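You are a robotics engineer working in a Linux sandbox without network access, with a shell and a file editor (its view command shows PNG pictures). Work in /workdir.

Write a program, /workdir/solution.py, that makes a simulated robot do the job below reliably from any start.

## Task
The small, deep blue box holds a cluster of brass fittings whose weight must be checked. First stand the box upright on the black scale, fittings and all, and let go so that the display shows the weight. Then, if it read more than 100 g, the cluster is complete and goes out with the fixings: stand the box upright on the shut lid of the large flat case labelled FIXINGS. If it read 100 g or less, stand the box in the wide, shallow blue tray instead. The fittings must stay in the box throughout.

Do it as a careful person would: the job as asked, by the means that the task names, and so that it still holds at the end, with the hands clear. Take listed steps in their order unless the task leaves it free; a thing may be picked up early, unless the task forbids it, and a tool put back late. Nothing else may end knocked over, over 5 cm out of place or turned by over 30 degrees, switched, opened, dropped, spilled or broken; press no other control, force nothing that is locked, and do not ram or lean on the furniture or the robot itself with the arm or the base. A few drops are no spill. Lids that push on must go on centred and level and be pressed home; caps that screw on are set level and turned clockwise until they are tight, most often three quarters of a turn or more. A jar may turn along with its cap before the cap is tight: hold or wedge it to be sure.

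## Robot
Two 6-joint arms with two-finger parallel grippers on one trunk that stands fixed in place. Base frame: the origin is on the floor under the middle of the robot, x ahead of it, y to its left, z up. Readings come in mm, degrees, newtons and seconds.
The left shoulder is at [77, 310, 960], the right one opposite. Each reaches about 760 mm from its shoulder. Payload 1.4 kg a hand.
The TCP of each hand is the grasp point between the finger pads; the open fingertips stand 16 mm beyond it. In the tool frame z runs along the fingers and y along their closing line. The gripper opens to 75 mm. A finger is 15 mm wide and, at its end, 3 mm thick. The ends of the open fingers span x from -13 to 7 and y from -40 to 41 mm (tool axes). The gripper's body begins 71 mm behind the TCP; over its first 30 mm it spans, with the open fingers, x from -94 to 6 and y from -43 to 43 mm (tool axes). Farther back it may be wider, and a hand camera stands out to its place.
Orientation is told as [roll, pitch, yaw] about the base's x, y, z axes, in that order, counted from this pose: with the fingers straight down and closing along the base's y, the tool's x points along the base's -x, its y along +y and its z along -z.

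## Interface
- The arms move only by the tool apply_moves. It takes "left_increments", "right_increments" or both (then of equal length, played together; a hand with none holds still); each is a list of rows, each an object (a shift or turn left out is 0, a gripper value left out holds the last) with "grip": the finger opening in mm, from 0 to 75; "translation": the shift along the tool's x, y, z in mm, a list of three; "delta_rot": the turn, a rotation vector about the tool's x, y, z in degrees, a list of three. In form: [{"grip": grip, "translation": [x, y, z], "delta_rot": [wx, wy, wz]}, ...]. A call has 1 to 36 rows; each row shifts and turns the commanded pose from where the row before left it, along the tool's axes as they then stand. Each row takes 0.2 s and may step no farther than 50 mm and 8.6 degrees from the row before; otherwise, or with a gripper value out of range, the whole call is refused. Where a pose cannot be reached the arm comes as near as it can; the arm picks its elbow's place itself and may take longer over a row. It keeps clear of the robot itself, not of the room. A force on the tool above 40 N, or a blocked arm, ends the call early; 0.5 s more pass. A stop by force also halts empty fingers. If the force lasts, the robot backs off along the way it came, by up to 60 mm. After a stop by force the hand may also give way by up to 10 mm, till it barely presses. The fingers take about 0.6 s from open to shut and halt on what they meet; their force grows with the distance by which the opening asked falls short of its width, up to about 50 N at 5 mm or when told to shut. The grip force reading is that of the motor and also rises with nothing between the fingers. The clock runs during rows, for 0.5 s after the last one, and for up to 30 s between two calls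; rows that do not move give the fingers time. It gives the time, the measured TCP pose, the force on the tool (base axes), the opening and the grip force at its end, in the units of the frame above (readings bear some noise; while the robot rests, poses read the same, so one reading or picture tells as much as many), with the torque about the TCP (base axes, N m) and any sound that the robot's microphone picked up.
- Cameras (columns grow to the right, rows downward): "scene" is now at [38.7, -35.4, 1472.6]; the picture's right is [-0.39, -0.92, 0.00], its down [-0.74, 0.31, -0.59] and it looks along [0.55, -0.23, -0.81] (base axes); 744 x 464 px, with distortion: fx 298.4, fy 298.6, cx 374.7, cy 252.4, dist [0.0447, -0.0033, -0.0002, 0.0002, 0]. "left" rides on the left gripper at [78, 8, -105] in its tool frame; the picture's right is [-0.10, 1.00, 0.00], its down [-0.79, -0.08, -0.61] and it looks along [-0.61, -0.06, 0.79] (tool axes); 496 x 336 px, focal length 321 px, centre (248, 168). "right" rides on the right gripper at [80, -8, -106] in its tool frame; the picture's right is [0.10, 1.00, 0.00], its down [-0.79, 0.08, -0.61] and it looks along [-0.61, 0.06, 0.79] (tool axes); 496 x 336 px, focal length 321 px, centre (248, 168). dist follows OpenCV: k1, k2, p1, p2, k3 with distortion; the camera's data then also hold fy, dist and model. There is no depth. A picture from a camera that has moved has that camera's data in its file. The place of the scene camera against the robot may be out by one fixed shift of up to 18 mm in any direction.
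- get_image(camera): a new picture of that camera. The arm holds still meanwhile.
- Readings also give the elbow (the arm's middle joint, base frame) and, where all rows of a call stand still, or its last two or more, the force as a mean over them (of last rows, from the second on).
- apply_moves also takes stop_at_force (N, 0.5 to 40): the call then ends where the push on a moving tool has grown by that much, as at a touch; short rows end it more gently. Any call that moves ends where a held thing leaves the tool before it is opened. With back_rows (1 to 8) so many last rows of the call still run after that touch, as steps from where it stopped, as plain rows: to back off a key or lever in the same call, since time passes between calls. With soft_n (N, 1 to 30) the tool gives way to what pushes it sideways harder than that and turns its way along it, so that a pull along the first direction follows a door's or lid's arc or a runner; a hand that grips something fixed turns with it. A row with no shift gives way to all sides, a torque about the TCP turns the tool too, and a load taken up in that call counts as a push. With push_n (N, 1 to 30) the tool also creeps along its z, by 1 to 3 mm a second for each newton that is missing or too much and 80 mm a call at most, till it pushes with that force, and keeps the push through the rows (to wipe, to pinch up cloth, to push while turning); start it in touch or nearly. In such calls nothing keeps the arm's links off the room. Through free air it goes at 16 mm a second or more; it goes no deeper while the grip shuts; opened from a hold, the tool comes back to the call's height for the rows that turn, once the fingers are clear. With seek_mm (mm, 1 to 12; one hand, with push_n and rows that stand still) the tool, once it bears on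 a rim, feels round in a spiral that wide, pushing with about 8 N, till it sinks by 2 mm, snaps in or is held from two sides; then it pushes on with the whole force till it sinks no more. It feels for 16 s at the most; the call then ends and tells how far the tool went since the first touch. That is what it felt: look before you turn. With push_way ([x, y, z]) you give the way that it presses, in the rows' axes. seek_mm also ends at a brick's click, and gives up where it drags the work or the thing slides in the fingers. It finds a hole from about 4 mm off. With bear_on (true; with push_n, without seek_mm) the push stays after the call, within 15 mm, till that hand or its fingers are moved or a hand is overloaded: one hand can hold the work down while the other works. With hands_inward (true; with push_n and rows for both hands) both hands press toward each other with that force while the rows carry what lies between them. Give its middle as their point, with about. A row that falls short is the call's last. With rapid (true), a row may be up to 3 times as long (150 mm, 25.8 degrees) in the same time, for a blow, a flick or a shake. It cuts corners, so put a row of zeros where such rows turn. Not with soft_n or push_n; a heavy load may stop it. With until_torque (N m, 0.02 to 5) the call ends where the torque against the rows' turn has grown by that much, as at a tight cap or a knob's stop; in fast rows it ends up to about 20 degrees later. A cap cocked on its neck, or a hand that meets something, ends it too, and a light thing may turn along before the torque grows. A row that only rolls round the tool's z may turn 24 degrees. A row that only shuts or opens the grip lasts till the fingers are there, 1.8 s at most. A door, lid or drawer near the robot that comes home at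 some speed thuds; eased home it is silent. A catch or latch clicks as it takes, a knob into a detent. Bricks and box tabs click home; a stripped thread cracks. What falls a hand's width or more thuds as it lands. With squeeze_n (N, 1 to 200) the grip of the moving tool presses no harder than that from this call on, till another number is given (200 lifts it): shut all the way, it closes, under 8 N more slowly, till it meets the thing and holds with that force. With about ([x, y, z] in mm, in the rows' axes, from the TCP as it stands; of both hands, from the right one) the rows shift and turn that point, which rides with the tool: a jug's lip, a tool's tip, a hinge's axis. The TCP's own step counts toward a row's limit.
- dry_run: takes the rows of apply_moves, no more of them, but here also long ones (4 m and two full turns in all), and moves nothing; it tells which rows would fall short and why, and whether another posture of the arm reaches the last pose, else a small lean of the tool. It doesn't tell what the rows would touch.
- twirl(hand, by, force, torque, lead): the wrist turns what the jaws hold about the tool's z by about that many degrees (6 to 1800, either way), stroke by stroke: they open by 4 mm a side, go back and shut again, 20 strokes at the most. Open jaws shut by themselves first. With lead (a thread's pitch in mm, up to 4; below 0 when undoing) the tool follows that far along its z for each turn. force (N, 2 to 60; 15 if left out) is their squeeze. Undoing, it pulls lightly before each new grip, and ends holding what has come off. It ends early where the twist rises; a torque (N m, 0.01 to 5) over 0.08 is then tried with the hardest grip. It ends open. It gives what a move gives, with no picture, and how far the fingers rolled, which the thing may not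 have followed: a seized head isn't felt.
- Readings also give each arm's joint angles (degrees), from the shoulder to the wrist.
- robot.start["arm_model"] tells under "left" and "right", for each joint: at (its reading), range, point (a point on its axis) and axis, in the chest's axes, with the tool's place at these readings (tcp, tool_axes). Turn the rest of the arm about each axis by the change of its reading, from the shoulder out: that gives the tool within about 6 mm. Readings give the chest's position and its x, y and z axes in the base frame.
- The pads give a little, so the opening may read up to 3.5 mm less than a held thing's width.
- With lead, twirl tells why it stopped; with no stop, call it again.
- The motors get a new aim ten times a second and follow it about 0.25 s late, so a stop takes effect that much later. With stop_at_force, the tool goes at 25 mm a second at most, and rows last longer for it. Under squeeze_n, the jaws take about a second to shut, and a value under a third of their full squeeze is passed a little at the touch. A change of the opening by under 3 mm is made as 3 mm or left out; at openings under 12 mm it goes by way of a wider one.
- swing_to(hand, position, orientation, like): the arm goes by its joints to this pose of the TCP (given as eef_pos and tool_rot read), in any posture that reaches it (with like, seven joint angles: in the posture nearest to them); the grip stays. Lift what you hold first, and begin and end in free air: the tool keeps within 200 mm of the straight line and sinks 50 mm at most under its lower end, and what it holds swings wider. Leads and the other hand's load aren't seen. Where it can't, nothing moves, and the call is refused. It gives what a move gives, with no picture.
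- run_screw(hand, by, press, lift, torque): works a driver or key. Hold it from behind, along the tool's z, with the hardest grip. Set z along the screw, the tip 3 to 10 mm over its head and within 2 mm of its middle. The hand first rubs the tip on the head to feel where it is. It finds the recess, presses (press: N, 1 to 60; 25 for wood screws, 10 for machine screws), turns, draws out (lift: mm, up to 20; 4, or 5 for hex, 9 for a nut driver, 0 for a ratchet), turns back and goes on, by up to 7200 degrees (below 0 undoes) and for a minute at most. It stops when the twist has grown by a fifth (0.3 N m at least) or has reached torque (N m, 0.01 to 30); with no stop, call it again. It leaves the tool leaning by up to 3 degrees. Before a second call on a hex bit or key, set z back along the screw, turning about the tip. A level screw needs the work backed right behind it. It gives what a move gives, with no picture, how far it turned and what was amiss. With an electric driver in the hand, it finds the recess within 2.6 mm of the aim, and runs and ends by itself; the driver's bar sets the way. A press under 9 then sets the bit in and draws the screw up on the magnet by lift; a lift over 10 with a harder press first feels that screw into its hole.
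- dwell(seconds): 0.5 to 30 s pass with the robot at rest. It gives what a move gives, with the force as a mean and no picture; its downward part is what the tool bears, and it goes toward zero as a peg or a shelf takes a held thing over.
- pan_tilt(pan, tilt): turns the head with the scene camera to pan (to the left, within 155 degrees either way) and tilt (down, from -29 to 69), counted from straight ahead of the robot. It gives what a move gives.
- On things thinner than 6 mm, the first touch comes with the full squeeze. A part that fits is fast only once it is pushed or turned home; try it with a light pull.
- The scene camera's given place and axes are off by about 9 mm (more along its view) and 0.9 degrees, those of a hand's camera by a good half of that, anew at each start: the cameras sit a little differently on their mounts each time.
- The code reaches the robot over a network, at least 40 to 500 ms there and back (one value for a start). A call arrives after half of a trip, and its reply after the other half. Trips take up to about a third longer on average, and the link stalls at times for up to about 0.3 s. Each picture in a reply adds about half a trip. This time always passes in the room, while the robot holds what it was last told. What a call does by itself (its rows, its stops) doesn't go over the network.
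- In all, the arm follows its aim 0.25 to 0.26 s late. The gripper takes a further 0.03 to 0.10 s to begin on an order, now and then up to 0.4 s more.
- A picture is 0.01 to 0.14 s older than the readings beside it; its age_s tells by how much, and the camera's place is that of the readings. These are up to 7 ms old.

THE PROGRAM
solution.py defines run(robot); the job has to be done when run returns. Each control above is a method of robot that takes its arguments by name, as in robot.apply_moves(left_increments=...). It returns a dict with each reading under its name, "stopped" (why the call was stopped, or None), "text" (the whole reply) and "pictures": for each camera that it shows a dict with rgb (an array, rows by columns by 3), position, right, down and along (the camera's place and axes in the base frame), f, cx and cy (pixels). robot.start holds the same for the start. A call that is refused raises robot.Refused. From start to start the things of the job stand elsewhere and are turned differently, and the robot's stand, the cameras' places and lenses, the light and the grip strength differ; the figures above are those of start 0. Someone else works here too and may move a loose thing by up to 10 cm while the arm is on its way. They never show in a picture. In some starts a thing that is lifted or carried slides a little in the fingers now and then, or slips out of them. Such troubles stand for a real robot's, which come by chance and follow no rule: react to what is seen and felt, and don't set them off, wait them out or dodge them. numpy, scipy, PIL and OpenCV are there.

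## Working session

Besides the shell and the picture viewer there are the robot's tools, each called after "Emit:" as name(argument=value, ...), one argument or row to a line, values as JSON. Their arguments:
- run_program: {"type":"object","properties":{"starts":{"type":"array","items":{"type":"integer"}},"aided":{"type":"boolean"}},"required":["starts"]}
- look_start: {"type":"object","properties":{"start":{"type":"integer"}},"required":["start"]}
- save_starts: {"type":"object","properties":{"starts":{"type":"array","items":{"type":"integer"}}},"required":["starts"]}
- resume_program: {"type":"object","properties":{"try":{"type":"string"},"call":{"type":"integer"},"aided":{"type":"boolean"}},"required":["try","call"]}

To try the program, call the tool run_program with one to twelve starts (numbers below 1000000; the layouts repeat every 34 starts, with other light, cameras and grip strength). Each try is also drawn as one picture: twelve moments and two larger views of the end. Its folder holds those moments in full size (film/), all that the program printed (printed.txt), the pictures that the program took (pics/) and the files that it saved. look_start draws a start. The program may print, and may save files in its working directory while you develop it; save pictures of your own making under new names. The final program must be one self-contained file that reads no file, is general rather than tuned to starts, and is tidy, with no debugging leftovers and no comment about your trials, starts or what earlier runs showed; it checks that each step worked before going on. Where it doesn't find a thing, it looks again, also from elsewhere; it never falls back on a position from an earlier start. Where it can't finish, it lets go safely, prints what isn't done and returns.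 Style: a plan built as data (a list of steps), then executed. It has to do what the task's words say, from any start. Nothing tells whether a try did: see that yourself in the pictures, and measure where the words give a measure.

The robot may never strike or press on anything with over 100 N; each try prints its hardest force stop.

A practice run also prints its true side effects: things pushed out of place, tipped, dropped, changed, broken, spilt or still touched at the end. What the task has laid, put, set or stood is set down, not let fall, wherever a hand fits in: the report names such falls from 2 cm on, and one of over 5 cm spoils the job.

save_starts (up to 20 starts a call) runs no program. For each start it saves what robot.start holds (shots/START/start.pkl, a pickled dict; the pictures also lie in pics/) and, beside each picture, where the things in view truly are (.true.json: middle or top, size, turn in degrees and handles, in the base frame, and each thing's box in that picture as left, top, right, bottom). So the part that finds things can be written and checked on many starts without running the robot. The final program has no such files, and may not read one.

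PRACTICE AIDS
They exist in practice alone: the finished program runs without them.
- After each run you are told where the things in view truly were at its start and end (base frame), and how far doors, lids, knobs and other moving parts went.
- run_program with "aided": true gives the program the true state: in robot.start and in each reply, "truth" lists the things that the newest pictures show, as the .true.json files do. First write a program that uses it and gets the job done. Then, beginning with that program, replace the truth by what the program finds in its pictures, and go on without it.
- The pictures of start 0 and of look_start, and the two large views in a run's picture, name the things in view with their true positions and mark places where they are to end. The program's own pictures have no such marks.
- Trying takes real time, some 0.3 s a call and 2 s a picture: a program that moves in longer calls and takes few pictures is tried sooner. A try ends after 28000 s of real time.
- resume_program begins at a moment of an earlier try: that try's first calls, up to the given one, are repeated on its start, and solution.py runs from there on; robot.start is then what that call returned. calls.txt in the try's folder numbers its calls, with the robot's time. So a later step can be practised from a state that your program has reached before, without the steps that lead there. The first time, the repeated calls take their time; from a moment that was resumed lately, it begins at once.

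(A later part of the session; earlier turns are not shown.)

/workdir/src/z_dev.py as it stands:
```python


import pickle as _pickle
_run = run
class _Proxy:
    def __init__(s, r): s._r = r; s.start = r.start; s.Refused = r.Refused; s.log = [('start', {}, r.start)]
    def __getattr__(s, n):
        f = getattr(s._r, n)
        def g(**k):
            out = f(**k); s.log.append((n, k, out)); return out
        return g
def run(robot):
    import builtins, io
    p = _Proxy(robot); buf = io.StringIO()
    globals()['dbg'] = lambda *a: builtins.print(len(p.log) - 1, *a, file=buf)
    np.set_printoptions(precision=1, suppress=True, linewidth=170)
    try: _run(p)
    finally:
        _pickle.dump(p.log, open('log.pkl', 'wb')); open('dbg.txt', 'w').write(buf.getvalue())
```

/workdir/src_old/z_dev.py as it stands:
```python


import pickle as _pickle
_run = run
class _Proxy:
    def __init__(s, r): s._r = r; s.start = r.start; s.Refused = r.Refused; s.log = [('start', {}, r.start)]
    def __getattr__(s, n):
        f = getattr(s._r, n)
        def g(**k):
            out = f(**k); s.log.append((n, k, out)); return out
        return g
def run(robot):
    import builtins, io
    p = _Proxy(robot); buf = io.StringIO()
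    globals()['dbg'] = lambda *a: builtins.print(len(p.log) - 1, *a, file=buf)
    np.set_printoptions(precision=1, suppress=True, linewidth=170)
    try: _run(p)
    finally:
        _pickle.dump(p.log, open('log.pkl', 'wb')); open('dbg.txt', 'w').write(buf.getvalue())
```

```bash
cd /workdir && cat mk.sh && wc -l src/*.py && cat src/e_job.py
```

```text
#!/bin/bash
cd /workdir
if [ "$1" = final ]; then
  cat src/a_head.py <(echo) src/b_vision.py <(echo) src/c_display.py <(echo) src/d_arm.py <(echo) src/e_job.py | grep -v '^ *dbg(' > solution.py
else
  cat src/a_head.py src/b_vision.py src/c_display.py src/d_arm.py src/e_job.py "$@" src/z_dev.py > solution.py
fi
python -m py_compile solution.py
  163 src/a_head.py
  291 src/b_vision.py
   66 src/c_display.py
  156 src/d_arm.py
  414 src/e_job.py
   19 src/z_dev.py
 1109 total

# ---------------------------------------------------------------- the job

@dataclass(frozen=True)
class Site:
    """A thing that the box can stand on or in."""
    name: str
    find: Callable
    size: tuple  # length and width
    floor: float  # the height at which the box stands there
    rim: float  # the height that it must clear on its way
    spot: tuple  # its best place, in the thing's frame
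    room: tuple  # the rectangle that it must keep within

    def covers(self, pose, point, margin=0.0):
        return bool(np.all(np.abs(pose.local(point)[:2]) < np.array(self.size) / 2 + margin))

    def has_room(self, pose, box, slack=0.0):
        corners = pose.local(box.place(BOX_SHAPE))[:, :2] - self.room[:2]
        return bool(np.all(np.abs(corners) < np.array(self.room[2:]) / 2 + slack))


SCALE = Site("scale", find_scale, (SCALE_L, SCALE_W), SCALE_Z, SCALE_Z, (0, 18), (0, 18, 150, 164))
LID = Site("lid", find_lid, (LID_L, LID_W), LID_Z, LID_Z, (-10, -32), (0, -26, 150, 180))  # on the raised label
TRAY = Site("tray", find_tray, (TRAY_L, TRAY_W), BENCH_Z + 3, BENCH_Z + TRAY_H, (0, 0), (0, 0, 176, 115))
SITES = (SCALE, LID, TRAY)

PARKED = {"right": Pose(np.array([200.0, -560, 1000]), tool_axes(-60, 0)),
          "left": Pose(np.array([260.0, 500, 1000]), tool_axes(40, 0))}
HEAD_TURNS = ((5, 54), (-15, 54), (25, 50), (5, 42), (0, 64))
GRIP_HEIGHT = BOX_H - 18
GRIP_BACKS = (6, 19, 32)  # how far short of its middle the box may be gripped, for more reach
HOVER = 52.0  # of the open fingers over the grip point
CLEARANCE = 42.0  # of the carried box over what it passes


class Job:
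    """What is known of the bench, and the steps that act on it."""

    def __init__(self, robot):
        self.robot = robot
        self.hands = [Hand(robot, side) for side in PARKED]
        self.hand = self.hands[-1]
        self.sightings = {}  # site: (head picture, pose in it) when it was found
        self.places = {}  # site: its latest pose, as the head camera has it
        self.overview = self.box_seen = None  # the latest clear head picture and the box in it
        self.offset, self.offsets = np.zeros(3), []  # from the head camera's places to the arm's
        self.box = None  # where the box last stood, as the arm has it
        self.grasp = None  # the tool in the box's frame
        self.held = None  # the box in the tool's frame, while it is carried
        self.grams = None

    # ---- looking with the head

    def head_view(self):
        return View.of(self.robot.get_image(camera="scene")["pictures"]["scene"])

    def place_of(self, site):
        return self.places[site].shifted(self.offset)

    def site_under(self, point, margin=0.0):
        """The highest site under a point of the head camera's, if any."""
        under = [site for site, pose in self.places.items() if pose and site.covers(pose, point, margin)]
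        return max(under, key=lambda site: site.rim, default=None)

    def floor_at(self, point):
        site = self.site_under(point)
        return site.floor if site else BENCH_Z

    def rim_near(self, point, margin):
        site = self.site_under(point - self.offset, margin)
        return site.rim if site else BENCH_Z

    def follow_site(self, site, view):
        return follow(*self.sightings[site], site.size, view) if site in self.sightings else None

    def park(self):
        for hand in self.hands:
            parked = PARKED[hand.side]
            if np.linalg.norm(hand.pose.at - parked.at) > 30:
                hand.go(parked, speed=240)
                hand.aim = hand.read_pose

    def calibrate(self):
        self.park()
        for hand in self.hands:
            for swing in (20, -20, 0):
                if hand.calibrate():
                    break
                hand.go(Pose(hand.pose.at, turn([0, 0, swing]) @ PARKED[hand.side].axes))
            else:
                raise Failed(f"the {hand.side} camera does not show the fingers")

    def survey(self, wanted):
        """With the arms out of the way, find the box and the sites, turning the head till they show."""
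        self.park()
        for pan, tilt in HEAD_TURNS:
            self.robot.pan_tilt(pan=pan, tilt=tilt)
            view = self.overview = self.head_view()
            for site in SITES:
                self.places[site] = self.follow_site(site, view)
                if self.places[site] is None:
                    self.places[site] = site.find(view)
                    if self.places[site]:
                        self.sightings[site] = (view, self.places[site])
            floors = {BENCH_Z, *(site.floor for site in SITES if self.places[site])}
            boxes = [found for z in floors for found in find_boxes(view, z) if self.floor_at(found[1].at) == z]
            if boxes and self.places[wanted]:
                self.box_seen = max(boxes, key=lambda found: found[0])[1]
                return
        raise Setback(f"the {wanted.name} is nowhere to be seen" if boxes else "no upright box is to be seen")

    # ---- looking with the hand

    def view_box(self, box):
        """Go where the hand camera has the whole box before it."""
        for tilt in range(15, 60, 5):
            pose = self.hand.viewpoint(box.at + UP * BOX_H / 2, (248, 110), 250, tool_axes(box.yaw, tilt))
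            if self.hand.reaches(pose):
                break
        self.hand.go(pose)

    def see_box(self, guess, radius=0, yaw_spread=1.5, tip_spread=0.1):
        """The standing box in a new hand picture, and the lean of the tool that the picture shows."""
        hand = self.hand
        own, hidden = hand.picture(), hand.hidden()
        tool, near = hand.pose, guess
        if radius:
            view = replace(own, pose=tool @ own.pose)
            blue = blueness(view.rgb)
            for reach in (radius, 15):
                _, near = match_blue(view, blue, BOX_SHAPE, BOX_MOUTH, near.at, guess.yaw + np.arange(-90, 90, 5),
                                     reach, hidden)
            dbg("coarse", round(_, 2), near.at, round(near.yaw, 1))
            if abs(near.yaw - guess.yaw) > 22:
                raise Setback("the box stands turned otherwise than it was seen")

        def standing(x):
            return Pose(near.at + x[:3], turn(x[3:6]) @ turn([0, 0, guess.yaw]))

        def model(x):
            return Pose(tool.at, tool.axes @ turn(x[6:])).inverse() @ standing(x)

        spreads = np.array([20, 20, 6, tip_spread, tip_spread, yaw_spread, *[hand.lean_spread] * 3], float)
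        x, share = fit_box(own, model, spreads, (20, 10, 4, 3), hidden)
        dbg("see box", standing(x).at, round(standing(x).yaw, 1), "tip", x[3:5], "share", round(share, 2), "lean", rotvec_of(hand.lean @ turn(x[6:])))
        if share < 0.6:
            raise Setback("the hand camera does not show the box standing where it was expected")
        return standing(x), hand.lean @ turn(x[6:])

    def see_box_in_fingers(self, guess):
        """The box's pose in tool axes from a new hand picture, or None if it does not fit near the guess."""
        own = self.hand.picture()
        best = (0.6, None)
        for pitch, sag in product((0.3, 8), (0, 4, 8, 12, 16, -4)):
            start = guess.shifted(-sag * UP @ self.hand.pose.axes)

            def model(x):
                return Pose(x[:3], turn(x[3:])) @ start

            x, share = fit_box(own, model, np.array([5, 3, 5, 1, pitch, 1]), (14, 7, 3, 3))
            dbg("in fingers", pitch, sag, x, round(share, 2), "box", (self.hand.pose @ model(x)).at, rotvec_of((self.hand.pose @ model(x)).axes))
            if share > best[0] + 0.01 * pitch:
                best = (share, model(x))
            if share > 0.75:
                break
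        return best[1]

    # ---- picking up

    def can_lower(self, hand, tool, height):
        """Whether the hand can come down to this pose from that much higher, its camera clear of what is below."""
        camera = hand.underside(tool)
        return (camera[2] > max(self.rim_near(camera, CAMERA_RADIUS) + 6, BENCH_Z + 12)
                and hand.reaches(tool.shifted(UP * height), tool))

    def goal_on(self, site, hand, grasp):
        """The pose nearest the site's best spot at which this hand can stand the box, and how far short it is."""
        place = self.place_of(site)
        spot = np.r_[place.place([*site.spot, 0])[:2], site.floor]
        bearing = hand.bearing(spot)
        lengthwise = bearing + wrap(place.yaw - bearing, 180)
        for short, yaw in product(range(0, 60, 3), (bearing, lengthwise)):
            goal = Pose.upright(spot - short * heading(yaw), yaw)
            if site.has_room(place, goal) and self.can_lower(hand, goal @ grasp, site.rim - site.floor + CLEARANCE):
                return goal, short
        return None, np.inf

    def choose_grasp(self, site):
        """The hand, and the least tilt of its fingers, that get the box nearest its best spot on the site."""
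        options = []
        for hand, tilt, back in product(self.hands, (25, 32, 39, 45, 50, 55, 60, 63, 66), GRIP_BACKS):
            bearing = hand.bearing(self.box_seen.at)
            box = Pose.upright(self.box_seen.at + self.offset, bearing + wrap(self.box_seen.yaw - bearing, 180))
            grasp = Pose(np.array([-back, 0, GRIP_HEIGHT]), tool_axes(0, tilt))
            if self.can_lower(hand, box @ grasp, HOVER):
                short = self.goal_on(site, hand, grasp)[1]
                options.append((short + 0.4 * tilt + 0.6 * back, hand, grasp, box))
        cost, self.hand, self.grasp, self.box = min(options, key=lambda o: o[0], default=(np.inf, self.hand, None, None))
        dbg("grasp", self.hand.side, self.grasp and (self.grasp.at, round(np.degrees(np.arccos(-self.grasp.axes[2, 2])))), cost)
        if cost == np.inf:
            raise Setback(f"neither arm reaches both the box and the {site.name}")

    def sight_box(self):
        """Find the box with the hand camera, which also tells how far the head camera is out."""
        self.view_box(self.box)
        box, lean = self.see_box(self.box, radius=80, yaw_spread=2.5)
        offset = (box.at - self.box_seen.at) * [1, 1, 0]
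        agrees = any(np.linalg.norm(offset - earlier) < 14 for earlier in self.offsets)
        self.offsets.append(offset)
        dbg("offset", offset, agrees)
        if not agrees:
            middle = self.box_seen.shifted(UP * BOX_H / 2)
            if follow(self.overview, middle, (BOX_L + 40, BOX_W + 40), self.head_view()) is not middle:
                raise Setback("the box has been moved")
            self.hand.lean_spread = 1.5
        self.offset, self.box, self.hand.lean = offset, box, lean

    def grip_box(self):
        hand = self.hand
        hand.go((self.box @ self.grasp).shifted(UP * HOVER), speed=140)
        self.box, hand.lean = self.see_box(self.box)
        hand.lean_spread = 1.5
        tool = self.box @ self.grasp
        hand.settle(Pose(np.r_[tool.at[:2], hand.pose.at[2]], tool.axes), 2.5)
        hand.correct(tool, speed=70)
        hand.settle(tool, 4)
        between = self.see_box_in_fingers(hand.pose.inverse() @ self.box)
        dbg("at grip", hand.pose.at - tool.at, between and between.place(self.grasp.at))
        if between is None or np.any(np.abs(between.place(self.grasp.at)) > (12, 8, 12)):
            raise Setback("the box is not between the fingers")
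        hand.grip(0)
        dbg("grip", hand.reading("grip_width"), hand.reading("grasp_force"))
        if not hand.holds_box():
            raise Setback("the fingers did not close on the box's sides")
        self.held = between.shifted(-between.place(self.grasp.at) * [0, 1, 0])

    # ---- carrying and setting down

    def check_hold(self):
        held = self.see_box_in_fingers(self.held)
        if not self.hand.holds_box():
            raise Setback("the box has slipped out of the fingers")
        self.held = held or self.held

    def carry_over(self, goal):
        """Lift the box clear of all that is on its way and bring it over the goal, upright."""
        hand, here = self.hand, self.hand.pose @ self.held
        height = CLEARANCE + max(self.rim_near(point, BOX_L) for point in np.linspace(here.at, goal.at, 10))
        if here.at[2] < height - 8:
            lifted = Pose.upright(np.r_[here.at[:2], height], here.yaw) @ self.held.inverse()
            hand.correct(lifted, speed=90)
            hand.settle(lifted, 12)
            self.check_hold()
        hover = Pose(np.r_[goal.at[:2], height], goal.axes) @ self.held.inverse()
        hand.go(hover.shifted(UP * 6), speed=150)
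        hand.settle(hover, 10)
        self.check_hold()

    def carry(self, site):
        """Bring the box over the site, following it if it has been moved meanwhile."""
        for _ in range(3):
            goal, short = self.goal_on(site, self.hand, self.held.inverse())
            dbg("goal", goal and goal.at, short, goal and self.place_of(site).local(goal.at))
            if goal is None:
                raise Setback(f"the {site.name} is out of reach")
            self.carry_over(goal)
            before, self.places[site] = self.places[site], self.follow_site(site, self.head_view()) or self.places[site]
            if np.linalg.norm(self.places[site].at - before.at) < 8:
                if site.has_room(self.place_of(site), self.hand.pose @ self.held, slack=8):
                    return
        raise Setback(f"the box does not come to lie over the {site.name}")

    def set_down(self, floor):
        """Lower the box till the hand sinks no further, let go and draw back."""
        hand = self.hand
        box = hand.pose @ self.held
        hand.shift(UP * (hand.pose.at[2] - box.at[2] + floor + 20 - hand.aim.at[2]), speed=70)
        heights = [hand.pose.at[2]]
        while len(heights) < 3 or heights[-3] - heights[-1] > 2.5:
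            if (hand.pose @ self.held).at[2] < floor - 30:
                raise Setback("nothing bears the box where it was to stand")
            hand.shift(-4 * UP)
            heights.append(hand.pose.at[2])
        box = hand.pose @ self.held
        dbg("landed", box.at, rotvec_of(box.axes), np.diff(heights), "pressing", hand.pose.at - hand.aim.at)
        hand.shift(UP * max(hand.pose.at[2] - hand.aim.at[2] - 2, 0))
        hand.grip(OPEN)
        self.box, self.held = Pose.upright(np.r_[box.at[:2], floor], box.yaw), None
        self.draw_back()

    def draw_back(self):
        self.hand.shift(65 * UP - 35 * self.hand.pose.axes[:, 2], speed=110)

    def stand_on(self, site):
        self.set_down(site.floor)
        self.view_box(self.box)
        self.box = self.see_box(self.box, radius=40, yaw_spread=3, tip_spread=6)[0]
        if self.box.axes[2, 2] < np.cos(np.radians(6)) or not site.has_room(self.place_of(site), self.box, slack=15):
            raise Setback(f"the box does not stand well on the {site.name}")

    def let_go(self):
        """Leave the hand empty and clear; a box still in it is put back where it stood."""
        if self.held and self.hand.holds_box():
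            self.carry_over(self.box)
            self.set_down(self.box.at[2])
        elif np.linalg.norm(self.hand.pose.at - PARKED[self.hand.side].at) > 30:
            self.held = None
            self.hand.grip(OPEN)
            self.draw_back()

    # ---- weighing

    def display_viewpoints(self):
        """Poses well apart from which the hand camera sees the display past the box, the sharpest first."""
        hand, scale = self.hand, self.place_of(SCALE)
        frame = Pose(scale.place([*DISPLAY[:2], 0]), scale.axes)
        outline = frame.place(ring(DISPLAY[2] + 6, DISPLAY[3] + 6, 3, 0))
        free = cv2.distanceTransform(np.pad(1 - hand.hidden()[1:-1, 1:-1], 1), cv2.DIST_L2, 3)
        ranked = []
        for tilt, roll, pixel, distance in product(range(0, 60, 8), range(-105, 106, 15),
                                                   ((248, 75), (120, 75), (376, 75), (248, 170)), range(170, 350, 25)):
            pose = hand.viewpoint(frame.at, pixel, distance, tool_axes(hand.bearing(frame.at), tilt) @ turn([0, 0, roll]))
            if min(pose.place(GRIPPER)[:, 2].min(), hand.underside(pose)[2]) > SCALE_Z + BOX_H + 35:
                view = replace(hand.lens, pose=pose @ hand.lens.pose)
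                pixels = view.project(outline)
                sharpness = np.linalg.svd(view.project(frame.place(np.eye(3)[:2])) - pixel, compute_uv=False)[1]
                in_frame = map_coordinates(free, pixels.T[::-1], order=0).min()
                past_box = outside_hull(view.project(self.box.place(BOX_SHAPE)), pixels).min()
                ranked.append((min(sharpness, 1.4) - 0.02 * max(25 - in_frame, 0) - 0.03 * max(12 - past_box, 0), pose))
        taken = []
        for merit, pose in sorted(ranked, key=lambda entry: -entry[0]):
            eye = pose.place(hand.lens.pose.at)
            if merit > 0 and all(np.linalg.norm(eye - other) > 35 for other in taken) and hand.reaches(pose):
                taken.append(eye)
                dbg("viewpoint", round(merit, 2), pose.at, eye)
                yield pose

    def read_display(self):
        """Read the weight, from one place after another till two readings agree."""
        readings = []
        for pose in islice(self.display_viewpoints(), 6):
            self.hand.go(pose)
            own = self.hand.picture()
            ink = display_ink(replace(own, pose=self.hand.pose @ own.pose), self.place_of(SCALE))
            grams = None if ink is None else read_grams(ink)
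            dbg("read", grams, ink is None)
            if grams and grams in readings:
                self.grams = grams
                print(f"The scale reads {grams} g.")
                return
            readings.append(grams)
        raise Setback("the display shows no steady weight")

    def confirm(self, site):
        """With the hands clear, see that the box stays where it was put."""
        self.survey(site)
        if self.box_seen.at[2] != site.floor or not site.has_room(self.places[site], self.box_seen, slack=10):
            raise Setback(f"the box is not on the {site.name}")


# ---------------------------------------------------------------- the plan

@dataclass(frozen=True)
class Stage:
    """Steps that belong together; after a setback they begin anew. A step is a method of Job and its arguments."""
    aim: str
    steps: list
    applies: Callable = lambda job: True


def move_box_to(site):
    return [(Job.survey, site), (Job.choose_grasp, site), (Job.sight_box,), (Job.grip_box,),
            (Job.carry, site), (Job.stand_on, site)]


PLAN = [
    Stage("get ready", [(Job.calibrate,)]),
    Stage("weigh the box on the scale", move_box_to(SCALE) + [(Job.read_display,)]),
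    Stage("stand the box on the FIXINGS case", move_box_to(LID) + [(Job.confirm, LID)],
          applies=lambda job: job.grams is None or job.grams > LIMIT_G),
    Stage("stand the box in the tray", move_box_to(TRAY) + [(Job.confirm, TRAY)],
          applies=lambda job: job.grams is not None and job.grams <= LIMIT_G),
]
ATTEMPTS = 5


def carry_out(job, stage):
    for _ in range(ATTEMPTS):
        try:
            for action, *arguments in stage.steps:
                dbg("STEP", action.__name__)
                action(job, *arguments)
            return
        except Setback as setback:
            print(f"Setback: {setback}.")
            dbg("SETBACK", setback)
            job.let_go()
    raise Failed("it went amiss at every attempt")


def run(robot):
    job = Job(robot)
    for number, stage in enumerate(PLAN):
        try:
            if stage.applies(job):
                carry_out(job, stage)
        except (Failed, Setback, robot.Refused) as reason:
            with suppress(Setback, robot.Refused):
                job.let_go()
                job.park()
            print(f"Stopped: {reason}. Not done:", "; ".join(s.aim for s in PLAN[number:] if s.applies(job)))
            return
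    print("Done.")
```

```bash
cd /workdir && cat src/a_head.py src/b_vision.py src/d_arm.py src/z_dev.py
```

```text
"""Weigh the small blue box on the scale and put it where its weight says.

Lengths are in mm and angles in degrees, in the base frame unless told otherwise.
The head camera finds the things; the hand camera, calibrated on the fingertips,
guides each grasp, watches the box in the fingers and reads the display.
"""
from contextlib import suppress
from dataclasses import dataclass, replace
from itertools import islice, product
from typing import Callable

import cv2
import numpy as np
from scipy.ndimage import map_coordinates
from scipy.optimize import least_squares
from scipy.spatial.transform import Rotation

# The bench and the things on it. Rectangles are (x, y, length, width) in the thing's own frame.
BENCH_Z = 735.0
WORK_AREA = (200.0, 1050.0, -600.0, 700.0)
BOX_L, BOX_W, BOX_H = 95.0, 58.0, 70.0
SCALE_L, SCALE_W, SCALE_Z = 170.0, 220.0, BENCH_Z + 18
DISPLAY = (0.0, -89.0, 62.0, 27.0)
LID_L, LID_W, LID_Z = 412.0, 336.0, BENCH_Z + 75
LABEL = (0.0, -30.0, 130.0, 104.0)
LATCH = (67.0, -177.0, 76.0, 38.0)
LID_PADS = ((168.0, 77.0, 72.0, 160.0), (168.0, -116.0, 72.0, 88.0))
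TRAY_L, TRAY_W, TRAY_H = 200.0, 135.0, 38.0
LIMIT_G = 100

# Outline of one open finger as its camera sees it, in tool axes; FINGER[3] is the tip.
FINGER = np.array([[15.7, 52.3, -51.5], [12.4, 42.2, -18.3], [9.4, 39.4, 12.5], [8.5, 37.5, 13.5],
                   [0, 37.5, 13.7], [-4.6, 37.5, 12.5], [-18, 37.5, -5], [-28, 37.5, -19]])
GRIPPER = np.array([[x, y, z] for y in (-55, 55) for x, z in ((-13, 16), (8, 16), (-94, -71), (-94, -101), (35, -101))])
CAMERA_RADIUS = 22.0
OPEN = 75.0
UP = np.array([0.0, 0.0, 1.0])
FINGERS_DOWN = np.diag([-1.0, 1.0, -1.0])


class Failed(Exception):
    """A step cannot be done."""


class Setback(Exception):
    """Something went amiss that a fresh look and another attempt may put right."""


# ---------------------------------------------------------------- geometry

def turn(rotvec):
    return Rotation.from_rotvec(rotvec, degrees=True).as_matrix()


def rotvec_of(matrix):
    return Rotation.from_matrix(matrix).as_rotvec(degrees=True)


def tool_axes(azimuth, tilt):
    """Fingers leaning from straight down towards the azimuth, closing horizontally."""
    return turn([0, 0, azimuth]) @ turn([0, -tilt, 0]) @ FINGERS_DOWN


def heading(azimuth):
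    return np.array([np.cos(np.radians(azimuth)), np.sin(np.radians(azimuth)), 0.0])


def azimuth_of(vector):
    return float(np.degrees(np.arctan2(vector[1], vector[0])))


def wrap(angle, period=360.0):
    return (angle + period / 2) % period - period / 2


def rounded_rect(length, width, radius):
    arc = np.linspace(0, np.pi / 2, 4)
    return np.vstack([np.c_[sx * (length / 2 - radius) + radius * np.cos(arc + k * np.pi / 2),
                            sy * (width / 2 - radius) + radius * np.sin(arc + k * np.pi / 2)]
                      for k, (sx, sy) in enumerate(((1, 1), (-1, 1), (-1, -1), (1, -1)))])


def ring(length, width, radius, z):
    outline = rounded_rect(length, width, radius)
    return np.c_[outline, np.full(len(outline), z)]


def prism(length, width, height, radius):
    return np.vstack([ring(length, width, radius, 0), ring(length, width, radius, height)])


BOX_SHAPE = prism(BOX_L, BOX_W, BOX_H, 4)
BOX_MOUTH = ring(BOX_L - 5, BOX_W - 5, 3, BOX_H)
TRAY_SHAPE = prism(TRAY_L, TRAY_W, TRAY_H, 10)


@dataclass
class Pose:
    """A frame: its origin and its axes (columns)."""
    at: np.ndarray
    axes: np.ndarray

    @staticmethod
    def upright(at, yaw):
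        return Pose(np.array(at, float), turn([0, 0, yaw]))

    @property
    def yaw(self):
        return azimuth_of(self.axes[:, 0])

    def place(self, points):
        return np.asarray(points, float) @ self.axes.T + self.at

    def local(self, points):
        return (np.asarray(points, float) - self.at) @ self.axes

    def inverse(self):
        return Pose(-self.at @ self.axes, self.axes.T)

    def shifted(self, shift):
        return Pose(self.at + shift, self.axes)

    def __matmul__(self, other):
        return Pose(self.place(other.at), self.axes @ other.axes)


@dataclass
class View:
    """A picture with the pose and lens of its camera."""
    rgb: np.ndarray
    pose: Pose
    matrix: np.ndarray
    dist: np.ndarray

    @staticmethod
    def of(picture):
        axes = Rotation.from_matrix(np.array([picture[k] for k in ("right", "down", "along")], float).T)
        matrix = np.array([[picture["f"], 0, picture["cx"] - 0.5],
                           [0, picture.get("fy", picture["f"]), picture["cy"] - 0.5], [0, 0, 1]])
        return View(np.asarray(picture["rgb"]), Pose(np.array(picture["position"], float), axes.as_matrix()),
                    matrix, np.array(picture.get("dist", np.zeros(5)), float))

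    def project(self, points):
        local = self.pose.local(points)
        xy = local[..., :2] / np.maximum(local[..., 2:], 1.0)
        r2 = np.minimum((xy ** 2).sum(-1, keepdims=True), 4)
        xy = xy * (1 + self.dist[0] * r2 + self.dist[1] * r2 ** 2 + self.dist[4] * r2 ** 3)
        return xy * np.diag(self.matrix)[:2] + self.matrix[:2, 2]

    def rays(self, pixels):
        xy = cv2.undistortPoints(np.asarray(pixels, float).reshape(-1, 1, 2), self.matrix, self.dist)[:, 0]
        return np.c_[xy, np.ones(len(xy))] @ self.pose.axes.T

    def on_level(self, pixels, z):
        rays = self.rays(pixels)
        return self.pose.at + rays * ((z - self.pose.at[2]) / np.minimum(rays[:, 2:], -1e-3))

    def flatten(self, image, frame, xs, ys, interpolation=cv2.INTER_LINEAR):
        """The image as it lies on the grid xs by ys in the frame's plane."""
        x, y = np.meshgrid(xs, ys)
        pixels = self.project(frame.place(np.dstack([x, y, 0 * x]))).astype(np.float32)
        return cv2.remap(image, pixels[..., 0], pixels[..., 1], interpolation)


# ---------------------------------------------------------------- finding things

def balanced(rgb, blur):
    """The picture, smoothed and freed of its colour cast; most of the room is grey."""
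    image = cv2.GaussianBlur(rgb.astype(np.float32), (0, 0), blur)
    sample = image[::4, ::4].reshape(-1, 3) + 1
    sample = sample[(sample.min(1) > 25) & (sample.max(1) < 240) & (sample.max(1) < 1.5 * sample.min(1))]
    cast = np.median(sample / sample.mean(1, keepdims=True), axis=0) if len(sample) > 200 else np.ones(3)
    return np.minimum(image / cast, 250 / cast.max()).astype(np.float32)


def blueness(rgb):
    """From 0 (not blue) to 1 (surely blue)."""
    image = balanced(rgb, 0.8)
    red, green, blue = cv2.split(image)
    strength = np.minimum(blue - red, 2.5 * (blue - green)) / (blue + red + 14)
    return np.clip((strength - 0.12) / 0.16, 0, 1)


def hull_of(pixels):
    return pixels[cv2.convexHull(pixels.astype(np.float32), returnPoints=False)[:, 0]]


def along_line(pixels, step, closed=True):
    """Evenly spaced points on a polyline, with their normals (outward on a hull)."""
    start, end = (pixels, np.roll(pixels, -1, 0)) if closed else (pixels[:-1], pixels[1:])
    lengths = np.linalg.norm(end - start, axis=1) + 1e-9
    marks = np.r_[0, np.cumsum(lengths)]
    stations = np.linspace(0, marks[-1], int(min(marks[-1] / step, 600)) + 3)[1:-1]
    i = np.searchsorted(marks, stations) - 1
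    tangents = (end - start)[i] / lengths[i, None]
    return start[i] + tangents * (stations - marks[i])[:, None], np.c_[tangents[:, 1], -tangents[:, 0]]


def outside_hull(pixels, points):
    """Signed distance of points from the convex hull of pixels."""
    hull = hull_of(pixels)
    edges = np.roll(hull, -1, 0) - hull
    normals = np.c_[edges[:, 1], -edges[:, 0]] / (np.linalg.norm(edges, axis=1, keepdims=True) + 1e-9)
    return (points @ normals.T - (hull * normals).sum(1)).max(1)


def filled(size, pixels):
    mask = np.zeros(size, np.uint8)
    cv2.fillConvexPoly(mask, np.round(np.clip(hull_of(pixels), -4000, 4000) * 8).astype(np.int32), 1, shift=3)
    return mask


def edges_near(field, pixels, reach, sign=1, hidden=None):
    """Where the field falls (sign -1: rises) outward across the hull, and how many places were tried."""
    points, normals = along_line(hull_of(pixels), 3)
    offsets = np.arange(-reach - 1, reach + 1.01, 0.5)
    probes = points[:, None] + normals[:, None] * offsets[:, None]
    tried = ((points > 2) & (points < np.array(field.shape[::-1]) - 3)).all(1)
    if hidden is not None:
        tried &= map_coordinates(hidden, [points[:, 1], points[:, 0]], order=0) == 0
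    profile = sign * map_coordinates(field, [probes[..., 1], probes[..., 0]], order=1, mode="nearest")
    fall = profile[:, :-4] - profile[:, 4:]
    found = tried & (fall.max(1) > 7)
    return (points + normals * offsets[2:-2][fall.argmax(1), None])[found], int(tried.sum())


def match_blue(view, blue, shape, mouth, near, yaws, radius, hidden=None):
    """Best upright place of a blue, open-topped shape within radius (mm) of near: (score, pose)."""
    evidence = (2 * blue - 1) * (1 if hidden is None else 1 - hidden)
    middle = np.array(near, float) + UP * shape[:, 2].max() / 2
    depth = max(view.pose.local(middle)[2], 60.0)
    zoom = min(1.0, 0.5 * depth / view.matrix[0, 0])
    evidence = cv2.resize(evidence.astype(np.float32), None, fx=zoom, fy=zoom, interpolation=cv2.INTER_AREA)
    pixels_per_mm = zoom * view.matrix[0, 0] / depth
    span = int(np.linalg.norm(shape, axis=1).max() * pixels_per_mm * 1.5) + 8
    reach = int(radius * pixels_per_mm) + 2
    centre = view.project(middle)
    corner = np.round((centre + 0.5) * zoom - 0.5) - span
    size = (2 * span + 1, 2 * span + 1)
    window = cv2.warpAffine(evidence, np.c_[np.eye(2), reach - corner], (size[0] + 2 * reach,) * 2)
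    kernel = cv2.getStructuringElement(cv2.MORPH_ELLIPSE, (2 * int(7 * pixels_per_mm + 1) + 1,) * 2)
    best = (-1.0, None, 0.0)
    for yaw in yaws:
        pose = Pose.upright(near, yaw)
        body, hole = (filled(size, (view.project(pose.place(part)) + 0.5) * zoom - 0.5 - corner).astype(np.float32)
                      for part in (shape, mouth))
        halo, walls = cv2.dilate(body, kernel) - body, body * (1 - 0.8 * hole)
        template = walls / max(walls.sum(), 1) - halo / max(halo.sum(), 1)
        _, score, _, spot = cv2.minMaxLoc(cv2.matchTemplate(window, template, cv2.TM_CCORR))
        if score / 2 > best[0]:
            best = (score / 2, centre + (np.array(spot) - reach) / zoom, yaw)
    score, pixel, yaw = best
    return score, Pose.upright(np.r_[view.on_level(pixel, middle[2])[0, :2], near[2]], yaw)


def fit_box(view, model, spreads, reaches, hidden=None):
    """Fit the box's outline and mouth to the picture's blue edges.

    model(x) gives the box's pose for parameters x, each of which may stray from 0 by about its spread.
    Returns x and the share of the visible outline that lies on an edge.
    """
    image = balanced(view.rgb, 0.7)
    field = image[..., 2] - image[..., 0]
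    x, share = np.zeros(len(spreads)), 0.0
    for reach in reaches:
        outline, tried = edges_near(field, view.project(model(x).place(BOX_SHAPE)), reach, 1, hidden)
        mouth = edges_near(field, view.project(model(x).place(BOX_MOUTH)), reach, -1, hidden)[0]
        if model(x).local(view.pose.at)[2] < BOX_H + 5:
            mouth = mouth[:0]
        if len(outline) < 12:
            return x, 0.0
        weight, slack = 6 / np.sqrt(len(outline)), max(1.0, reach / 3)

        def misfit(x):
            pose = model(x)
            gaps = np.r_[outside_hull(view.project(pose.place(BOX_SHAPE)), outline),
                         outside_hull(view.project(pose.place(BOX_MOUTH)), mouth)] / slack
            gaps = np.sign(gaps) * np.sqrt(np.log1p(gaps ** 2))
            gaps[len(outline):] *= 0.3
            return np.r_[weight * gaps, x / spreads]

        x = least_squares(misfit, x, x_scale=spreads, max_nfev=15).x
        share = np.sum(np.abs(outside_hull(view.project(model(x).place(BOX_SHAPE)), outline)) < 2) / tried
    return x, share


def in_work_area(point):
    return WORK_AREA[0] < point[0] < WORK_AREA[1] and WORK_AREA[2] < point[1] < WORK_AREA[3]


def blue_spots(view, blue, z):
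    """Places at height z where sizeable blue patches lie."""
    count, _, stats, centres = cv2.connectedComponentsWithStats((blue > 0.5).astype(np.uint8))
    spots = [view.on_level(centres[i], z)[0] for i in range(1, count) if stats[i, cv2.CC_STAT_AREA] > 60]
    return [spot for spot in spots if in_work_area(spot)]


def find_boxes(view, z):
    """Every (quality, pose) at which a head picture shows the box standing upright at height z."""
    blue = blueness(view.rgb)
    for spot in blue_spots(view, blue, z + BOX_H / 2):
        pose = Pose.upright(np.r_[spot[:2], z], 0)
        for radius in (60, 20):
            score, pose = match_blue(view, blue, BOX_SHAPE, BOX_MOUTH, pose.at, np.arange(0, 180, 10), radius)

        def model(x):
            return Pose.upright(pose.at + [x[0], x[1], 0], pose.yaw + x[2])

        if score > 0.55:
            x, share = fit_box(view, model, np.array([20.0, 20, 20]), (3, 2, 2))
            dbg("head box", z, round(score, 2), round(share, 2), model(x).at, round(model(x).yaw))
            if share > 0.65:
                yield score + share, model(x)


def find_tray(view):
    blue = blueness(view.rgb)
    best = (0.7, None)
    for spot in blue_spots(view, blue, BENCH_Z + TRAY_H / 2):
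        pose = Pose.upright(np.r_[spot[:2], BENCH_Z], 0)
        for radius in (100, 20):
            score, pose = match_blue(view, blue, TRAY_SHAPE, TRAY_SHAPE / 100, pose.at, np.arange(0, 180, 4), radius)
        best = max(best, (score, pose), key=lambda found: found[0])
    return best[1]


def match_flat(view, fields, z, rate):
    """Best pose of a flat pattern at height z: (score, pose).

    rate(mean) scores every place at once; mean(name, rect) averages a field over a rectangle of the pattern.
    """
    def search(centre, half, step, yaws):
        grid = np.arange(-half, half + step / 2, step)
        flat = view.flatten(np.dstack(list(fields.values())), Pose.upright(centre, 0), grid, grid)
        middle, size = (len(grid) - 1) / 2, (len(grid),) * 2
        best = (-np.inf, None)
        for yaw in yaws:
            turned = cv2.warpAffine(flat, cv2.getRotationMatrix2D((middle, middle), float(yaw), 1), size)
            layers = dict(zip(fields, cv2.split(turned)))

            def mean(name, rect):
                window = tuple(2 * int(side / step / 2) + 1 for side in rect[2:])
                shift = np.array([[1, 0, -rect[0] / step], [0, 1, -rect[1] / step]])
                return cv2.warpAffine(cv2.blur(layers[name], window), shift, size)

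            _, score, _, (column, row) = cv2.minMaxLoc(rate(mean))
            if score > best[0]:
                best = (score, Pose.upright(Pose.upright(centre, yaw).place([grid[column], grid[row], 0]), yaw))
        return best

    _, rough = search([np.mean(WORK_AREA[:2]), np.mean(WORK_AREA[2:]), z], 750, 6, np.arange(0, 360, 6))
    return search(rough.at, 260, 2, rough.yaw + np.arange(-6, 6.1, 1.5))


def shade_fields(view):
    """Per-pixel cues, judged against the typical brightness of the work area."""
    image = balanced(view.rgb, 0.6)
    grey = image.mean(2)
    area = view.flatten(grey, Pose.upright([0, 0, BENCH_Z], 0), np.arange(400, 900, 10), np.arange(-300, 400, 10))
    shade = np.log((grey + 5) / (np.median(area[area > 0]) + 5)) if area.any() else 0 * grey
    known = 1 - cv2.dilate(blueness(view.rgb), np.ones((3, 3)))
    yellow = (np.minimum(image[..., 0], 1.3 * image[..., 1]) - image[..., 2]) / (image[..., 0] + 15)
    return {"shade": shade, "dark": np.clip(-(shade + 0.65) / 0.3, -1, 1) * known,
            "yellow": np.clip((yellow - 0.45) / 0.2, 0, 1)}


def find_scale(view):
    """The scale's top: a black plate with a pale display at one end and a maker's name at the other."""
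    def rate(mean):
        sides = [(s * (SCALE_L / 2 + 12), 0, 14, SCALE_W - 40) for s in (-1, 1)]
        ends = [(0, s * (SCALE_W / 2 + 12), SCALE_L - 40, 14) for s in (-1, 1)]
        border = sum(mean("dark", rect) for rect in sides + ends) / 4
        plate = mean("dark", (0, 5, SCALE_L - 6, SCALE_W - 70))
        corners = sum(mean("dark", (s * 58, t * 88, 40, 34)) for s in (-1, 1) for t in (-1, 1)) / 4
        return 0.35 * plate + 0.2 * corners - 0.3 * border - 0.15 * mean("dark", DISPLAY)

    score, pose = match_flat(view, shade_fields(view), SCALE_Z, rate)
    dbg("scale", round(score, 2), pose.at, round(pose.yaw))
    return pose if score > 0.66 else None


def find_lid(view):
    """The case's lid: a white, lettered label, a yellow latch and two dark pads."""
    def rate(mean):
        x, y, length, width = LABEL
        paper = mean("shade", (x, y - 20, length - 8, width - 48))
        around = [(x - length / 2 - 10, y, 14, width), (x + length / 2 + 10, y, 14, width),
                  (x, y - width / 2 - 10, length, 14), (x, y + width / 2 + 10, length, 14)]
        label = sum(np.clip(paper - mean("shade", rect), -0.3, 0.3) for rect in around) / 1.2
        pads = sum(np.clip(paper - mean("shade", rect), 0, 1) for rect in LID_PADS) / 2
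        return 0.5 * label + 0.35 * mean("yellow", LATCH) + 0.15 * pads

    score, pose = match_flat(view, shade_fields(view), LID_Z, rate)
    dbg("lid", round(score, 2), pose.at, round(pose.yaw))
    return pose if score > 0.55 else None


def follow(before, pose, size, after):
    """Where a thing seen at pose in one head picture lies in a later one, which may hide half of it; or None."""
    step, reach = 3.0, 50

    def slopes(view, frame, margin):
        xs, ys = (step * np.arange(-n, n + 1) for n in (side / 2 // step + margin for side in size))
        flat = cv2.GaussianBlur(np.log(view.flatten(view.rgb, frame, xs, ys).mean(2, np.float32) + 15), (0, 0), 0.8)
        slope = np.dstack([cv2.Sobel(flat, -1, 1, 0), cv2.Sobel(flat, -1, 0, 1)]) / 8
        return slope / np.sqrt((slope ** 2).sum(2, keepdims=True) + 0.06 ** 2)

    pattern = slopes(before, pose, 3)
    best = (0.25, None)
    for yaw in range(-45, 46, 3):
        frame = Pose.upright(pose.at, pose.yaw + yaw)
        scores = cv2.matchTemplate(slopes(after, frame, 3 + reach), pattern, cv2.TM_CCORR) / (pattern ** 2).sum()
        _, score, _, spot = cv2.minMaxLoc(scores)
        if score > best[0]:
            best = (score, Pose(frame.place([*(step * (np.array(spot) - reach)), 0]), frame.axes))
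        if yaw == 0:
            unmoved = scores[reach, reach]
    dbg("follow", size, round(unmoved, 2), round(best[0], 2), best[1] and (best[1].at - pose.at, round(wrap(best[1].yaw - pose.yaw))))
    return pose if unmoved > 0.85 * best[0] else best[1]


def fingertip_shift(views):
    """How far the hand camera truly sits from its given place, from the open fingers in its pictures.

    The views are in tool axes. Returns the shift and how well the fingers matched (0 to 1).
    """
    directions = []
    for view in views:
        image = cv2.GaussianBlur(np.sqrt(view.rgb.astype(np.float32) + 4), (0, 0), 0.9)
        gx, gy = cv2.Sobel(image, -1, 1, 0) / 8, cv2.Sobel(image, -1, 0, 1) / 8
        xx, xy, yy = (gx * gx).mean(2), (gx * gy).mean(2), (gy * gy).mean(2)
        directions.append(np.array([xx - yy, 2 * xy]) / (xx + yy + 0.015))
    directions = np.mean(directions, axis=0)
    tips = np.array([FINGER[3] * [1, side, 1] for side in (-1, 1)])

    def camera(shift):
        return replace(views[0], pose=views[0].pose.shifted(shift))

    shift = np.zeros(3)
    for reach in (48, 6, 3):
        seen, scores = [], []
        for side in (-1, 1):
            outline = camera(shift).project(FINGER * [1, side, 1])
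            points, normals = along_line(outline, 2, closed=False)
            weights = 1 / (1 + np.linalg.norm(points - outline[3], axis=1) / 40)
            votes = sum(weight * factor * cv2.getRectSubPix(layer, (2 * reach + 1,) * 2, tuple(point))
                        for point, (nx, ny), weight in zip(points, normals, weights / weights.sum())
                        for layer, factor in zip(directions, (nx * nx - ny * ny, 2 * nx * ny)))
            _, score, _, spot = cv2.minMaxLoc(votes)
            seen.append(outline[3] + spot - reach)
            scores.append(score)
        shift = least_squares(lambda s: (camera(s).project(tips) - seen).ravel(), shift).x
    return shift, min(scores)


# ---------------------------------------------------------------- the arm

class Kinematics:
    """One arm's joints, for telling which poses it reaches."""

    def __init__(self, start, side):
        model = start["arm_model"][side]
        used = [low < high for low, high in model["range"]]
        chest = Pose(np.array(start["chest position"], float), np.array(start["chest axes"], float).T)
        self.zero, self.range = np.array(model["at"])[used], np.array(model["range"])[used]
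        self.points = chest.place(np.array(model["point"])[used])
        self.axes = np.array(model["axis"])[used] @ chest.axes.T
        self.axes /= np.linalg.norm(self.axes, axis=1, keepdims=True)
        self.tool = chest @ Pose(np.array(model["tcp"]), Rotation.from_matrix(np.array(model["tool_axes"]).T).as_matrix())
        self.base = self.points[0]
        self.range = self.range + [3, -3]
        self.range[2, 0] = 20  # the elbow stays a little bent

    def forward(self, angles):
        frame, points, axes = Pose(np.zeros(3), np.eye(3)), [], []
        for rotation, point, axis in zip(turn(self.axes * (angles - self.zero)[:, None]), self.points, self.axes):
            points.append(frame.place(point))
            axes.append(frame.axes @ axis)
            frame = frame @ Pose(point - rotation @ point, rotation)
        return frame @ self.tool, np.array(points), np.array(axes)

    def reaches(self, pose):
        angles = np.array([azimuth_of(pose.at - self.base) * self.axes[0, 2], 45, 75, 35, 90, 0])
        for _ in range(25):
            tool, points, axes = self.forward(angles)
            error = np.r_[pose.at - tool.at, 200 * np.radians(rotvec_of(pose.axes @ tool.axes.T))]
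            if np.linalg.norm(error) < 0.7:
                return True
            jacobian = np.vstack([np.cross(axes, tool.at - points).T, 200 * axes.T])
            step = np.linalg.solve(jacobian.T @ jacobian + 50 * np.eye(6), jacobian.T @ error)
            angles = np.clip(angles + np.degrees(step) * min(1, 0.5 / np.abs(step).max()), *self.range.T)
        return False


class Hand:
    """One arm with its gripper and camera. Its poses are corrected by what its camera has shown."""

    def __init__(self, robot, side):
        self.robot, self.side = robot, side
        self.kinematics = Kinematics(robot.start, side)
        self.reply = robot.start
        self.aim = self.read_pose  # the commanded pose, which the soft joints trail
        self.lean = np.eye(3)  # true tool axes in the axes that are read
        self.lean_spread = 3.5
        self.camera_shift = np.zeros(3)
        self.lens = self.in_tool_axes(robot.start["pictures"][side])
        self.fingertip_views = [self.lens]

    def reading(self, name):
        return self.reply[f"{self.side}_{name}"]

    @property
    def read_pose(self):
        axes = Rotation.from_euler("xyz", self.reading("tool_rot"), degrees=True).as_matrix() @ FINGERS_DOWN
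        return Pose(np.array(self.reading("eef_pos"), float), axes)

    @property
    def pose(self):
        return Pose(self.read_pose.at, self.read_pose.axes @ self.lean)

    def as_read(self, pose):
        return Pose(pose.at, pose.axes @ self.lean.T)

    def reaches(self, *poses):
        return all(self.kinematics.reaches(self.as_read(pose)) for pose in poses)

    def holds_box(self):
        return abs(self.reading("grip_width") - BOX_W) < 6

    def bearing(self, point):
        return azimuth_of(point - self.kinematics.base)

    def send(self, rows):
        for first in range(0, len(rows), 36):
            self.reply = self.robot.apply_moves(**{f"{self.side}_increments": rows[first:first + 36]})
            if self.reply["stopped"]:
                self.aim = self.read_pose
                raise Setback(f"the {self.side} arm was stopped: {self.reply['stopped']}")

    def steer(self, aims, speed):
        """Straight moves of the commanded pose, easing in and out; speed in mm a second."""
        rows = []
        for aim in aims:
            origin, shift, spin = self.aim, aim.at - self.aim.at, rotvec_of(aim.axes @ self.aim.axes.T)
            count = int(1.5 * max(np.linalg.norm(shift) / (0.2 * speed), np.linalg.norm(spin) / 8)) + 1
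            for t in np.arange(1, count + 1) / count:
                part = t * t * (3 - 2 * t)
                there = Pose(origin.at + part * shift, turn(part * spin) @ origin.axes)
                rows.append({"translation": self.aim.local(there.at).tolist(),
                             "delta_rot": rotvec_of(self.aim.axes.T @ there.axes).tolist()})
                self.aim = there
        self.send(rows)

    def go(self, *poses, speed=200):
        self.steer([self.as_read(pose) for pose in poses], speed)

    def shift(self, vector, speed=80):
        self.steer([self.aim.shifted(vector)], speed)

    def correct(self, pose, speed=80):
        """Move by as much as the tool is off the pose."""
        here = self.pose
        self.steer([Pose(self.aim.at + pose.at - here.at, pose.axes @ here.axes.T @ self.aim.axes)], speed)

    def settle(self, pose, tolerance):
        """Take up what the soft joints fell short by."""
        for _ in range(3):
            if np.linalg.norm(pose.at - self.pose.at) > tolerance and np.linalg.norm(self.aim.at - self.pose.at) < 32:
                self.correct(pose)

    def grip(self, opening):
        self.send([{"grip": opening}, {}])

    def in_tool_axes(self, picture):
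        view = View.of(picture)
        return replace(view, pose=(self.read_pose.inverse() @ view.pose).shifted(self.camera_shift))

    def picture(self):
        """A new picture, with the camera's pose in tool axes."""
        self.reply = self.robot.dwell(seconds=0.5)
        return self.in_tool_axes(self.robot.get_image(camera=self.side)["pictures"][self.side])

    def calibrate(self):
        """Find the camera's true place from the fingertips; True if they showed clearly."""
        self.camera_shift = np.zeros(3)
        self.fingertip_views.append(self.picture())
        self.camera_shift, quality = fingertip_shift(self.fingertip_views)
        self.lens = replace(self.lens, pose=self.fingertip_views[-1].pose.shifted(self.camera_shift))
        dbg("calibrate", self.side, self.camera_shift, round(quality, 2))
        return quality > 0.5

    def viewpoint(self, point, pixel, distance, axes):
        """The pose with these axes from which the camera sees the point at that pixel and distance."""
        ray = self.lens.rays([pixel])[0]
        return Pose(point - axes @ (self.lens.pose.at + distance * ray / np.linalg.norm(ray)), axes)

    def underside(self, pose):
        """The lowest point of the camera, with the tool at this pose."""
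        return pose.place(self.lens.pose.at) - UP * CAMERA_RADIUS

    def hidden(self):
        """The part of the camera's picture that the gripper covers."""
        view, size = self.lens, self.lens.rgb.shape[:2]
        mask = np.zeros(size, np.uint8)
        finger = np.vstack([FINGER, [17, 60, -66], [-45, 37.5, -45]]) - [0, (OPEN - self.reading("grip_width")) / 2, 0]
        for side in (-1, 1):
            outline = view.project(finger[[-2, *range(len(FINGER)), -1]] * [1, side, 1])
            cv2.fillPoly(mask, [np.round(outline).astype(np.int32)], 1)
        mask[int(0.78 * size[0]):] = 1
        return cv2.dilate(mask, np.ones((7, 7), np.uint8))


import pickle as _pickle
_run = run
class _Proxy:
    def __init__(s, r): s._r = r; s.start = r.start; s.Refused = r.Refused; s.log = [('start', {}, r.start)]
    def __getattr__(s, n):
        f = getattr(s._r, n)
        def g(**k):
            out = f(**k); s.log.append((n, k, out)); return out
        return g
def run(robot):
    import builtins, io
    p = _Proxy(robot); buf = io.StringIO()
    globals()['dbg'] = lambda *a: builtins.print(len(p.log) - 1, *a, file=buf)
    np.set_printoptions(precision=1, suppress=True, linewidth=170)
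    try: _run(p)
    finally:
        _pickle.dump(p.log, open('log.pkl', 'wb')); open('dbg.txt', 'w').write(buf.getvalue())
```

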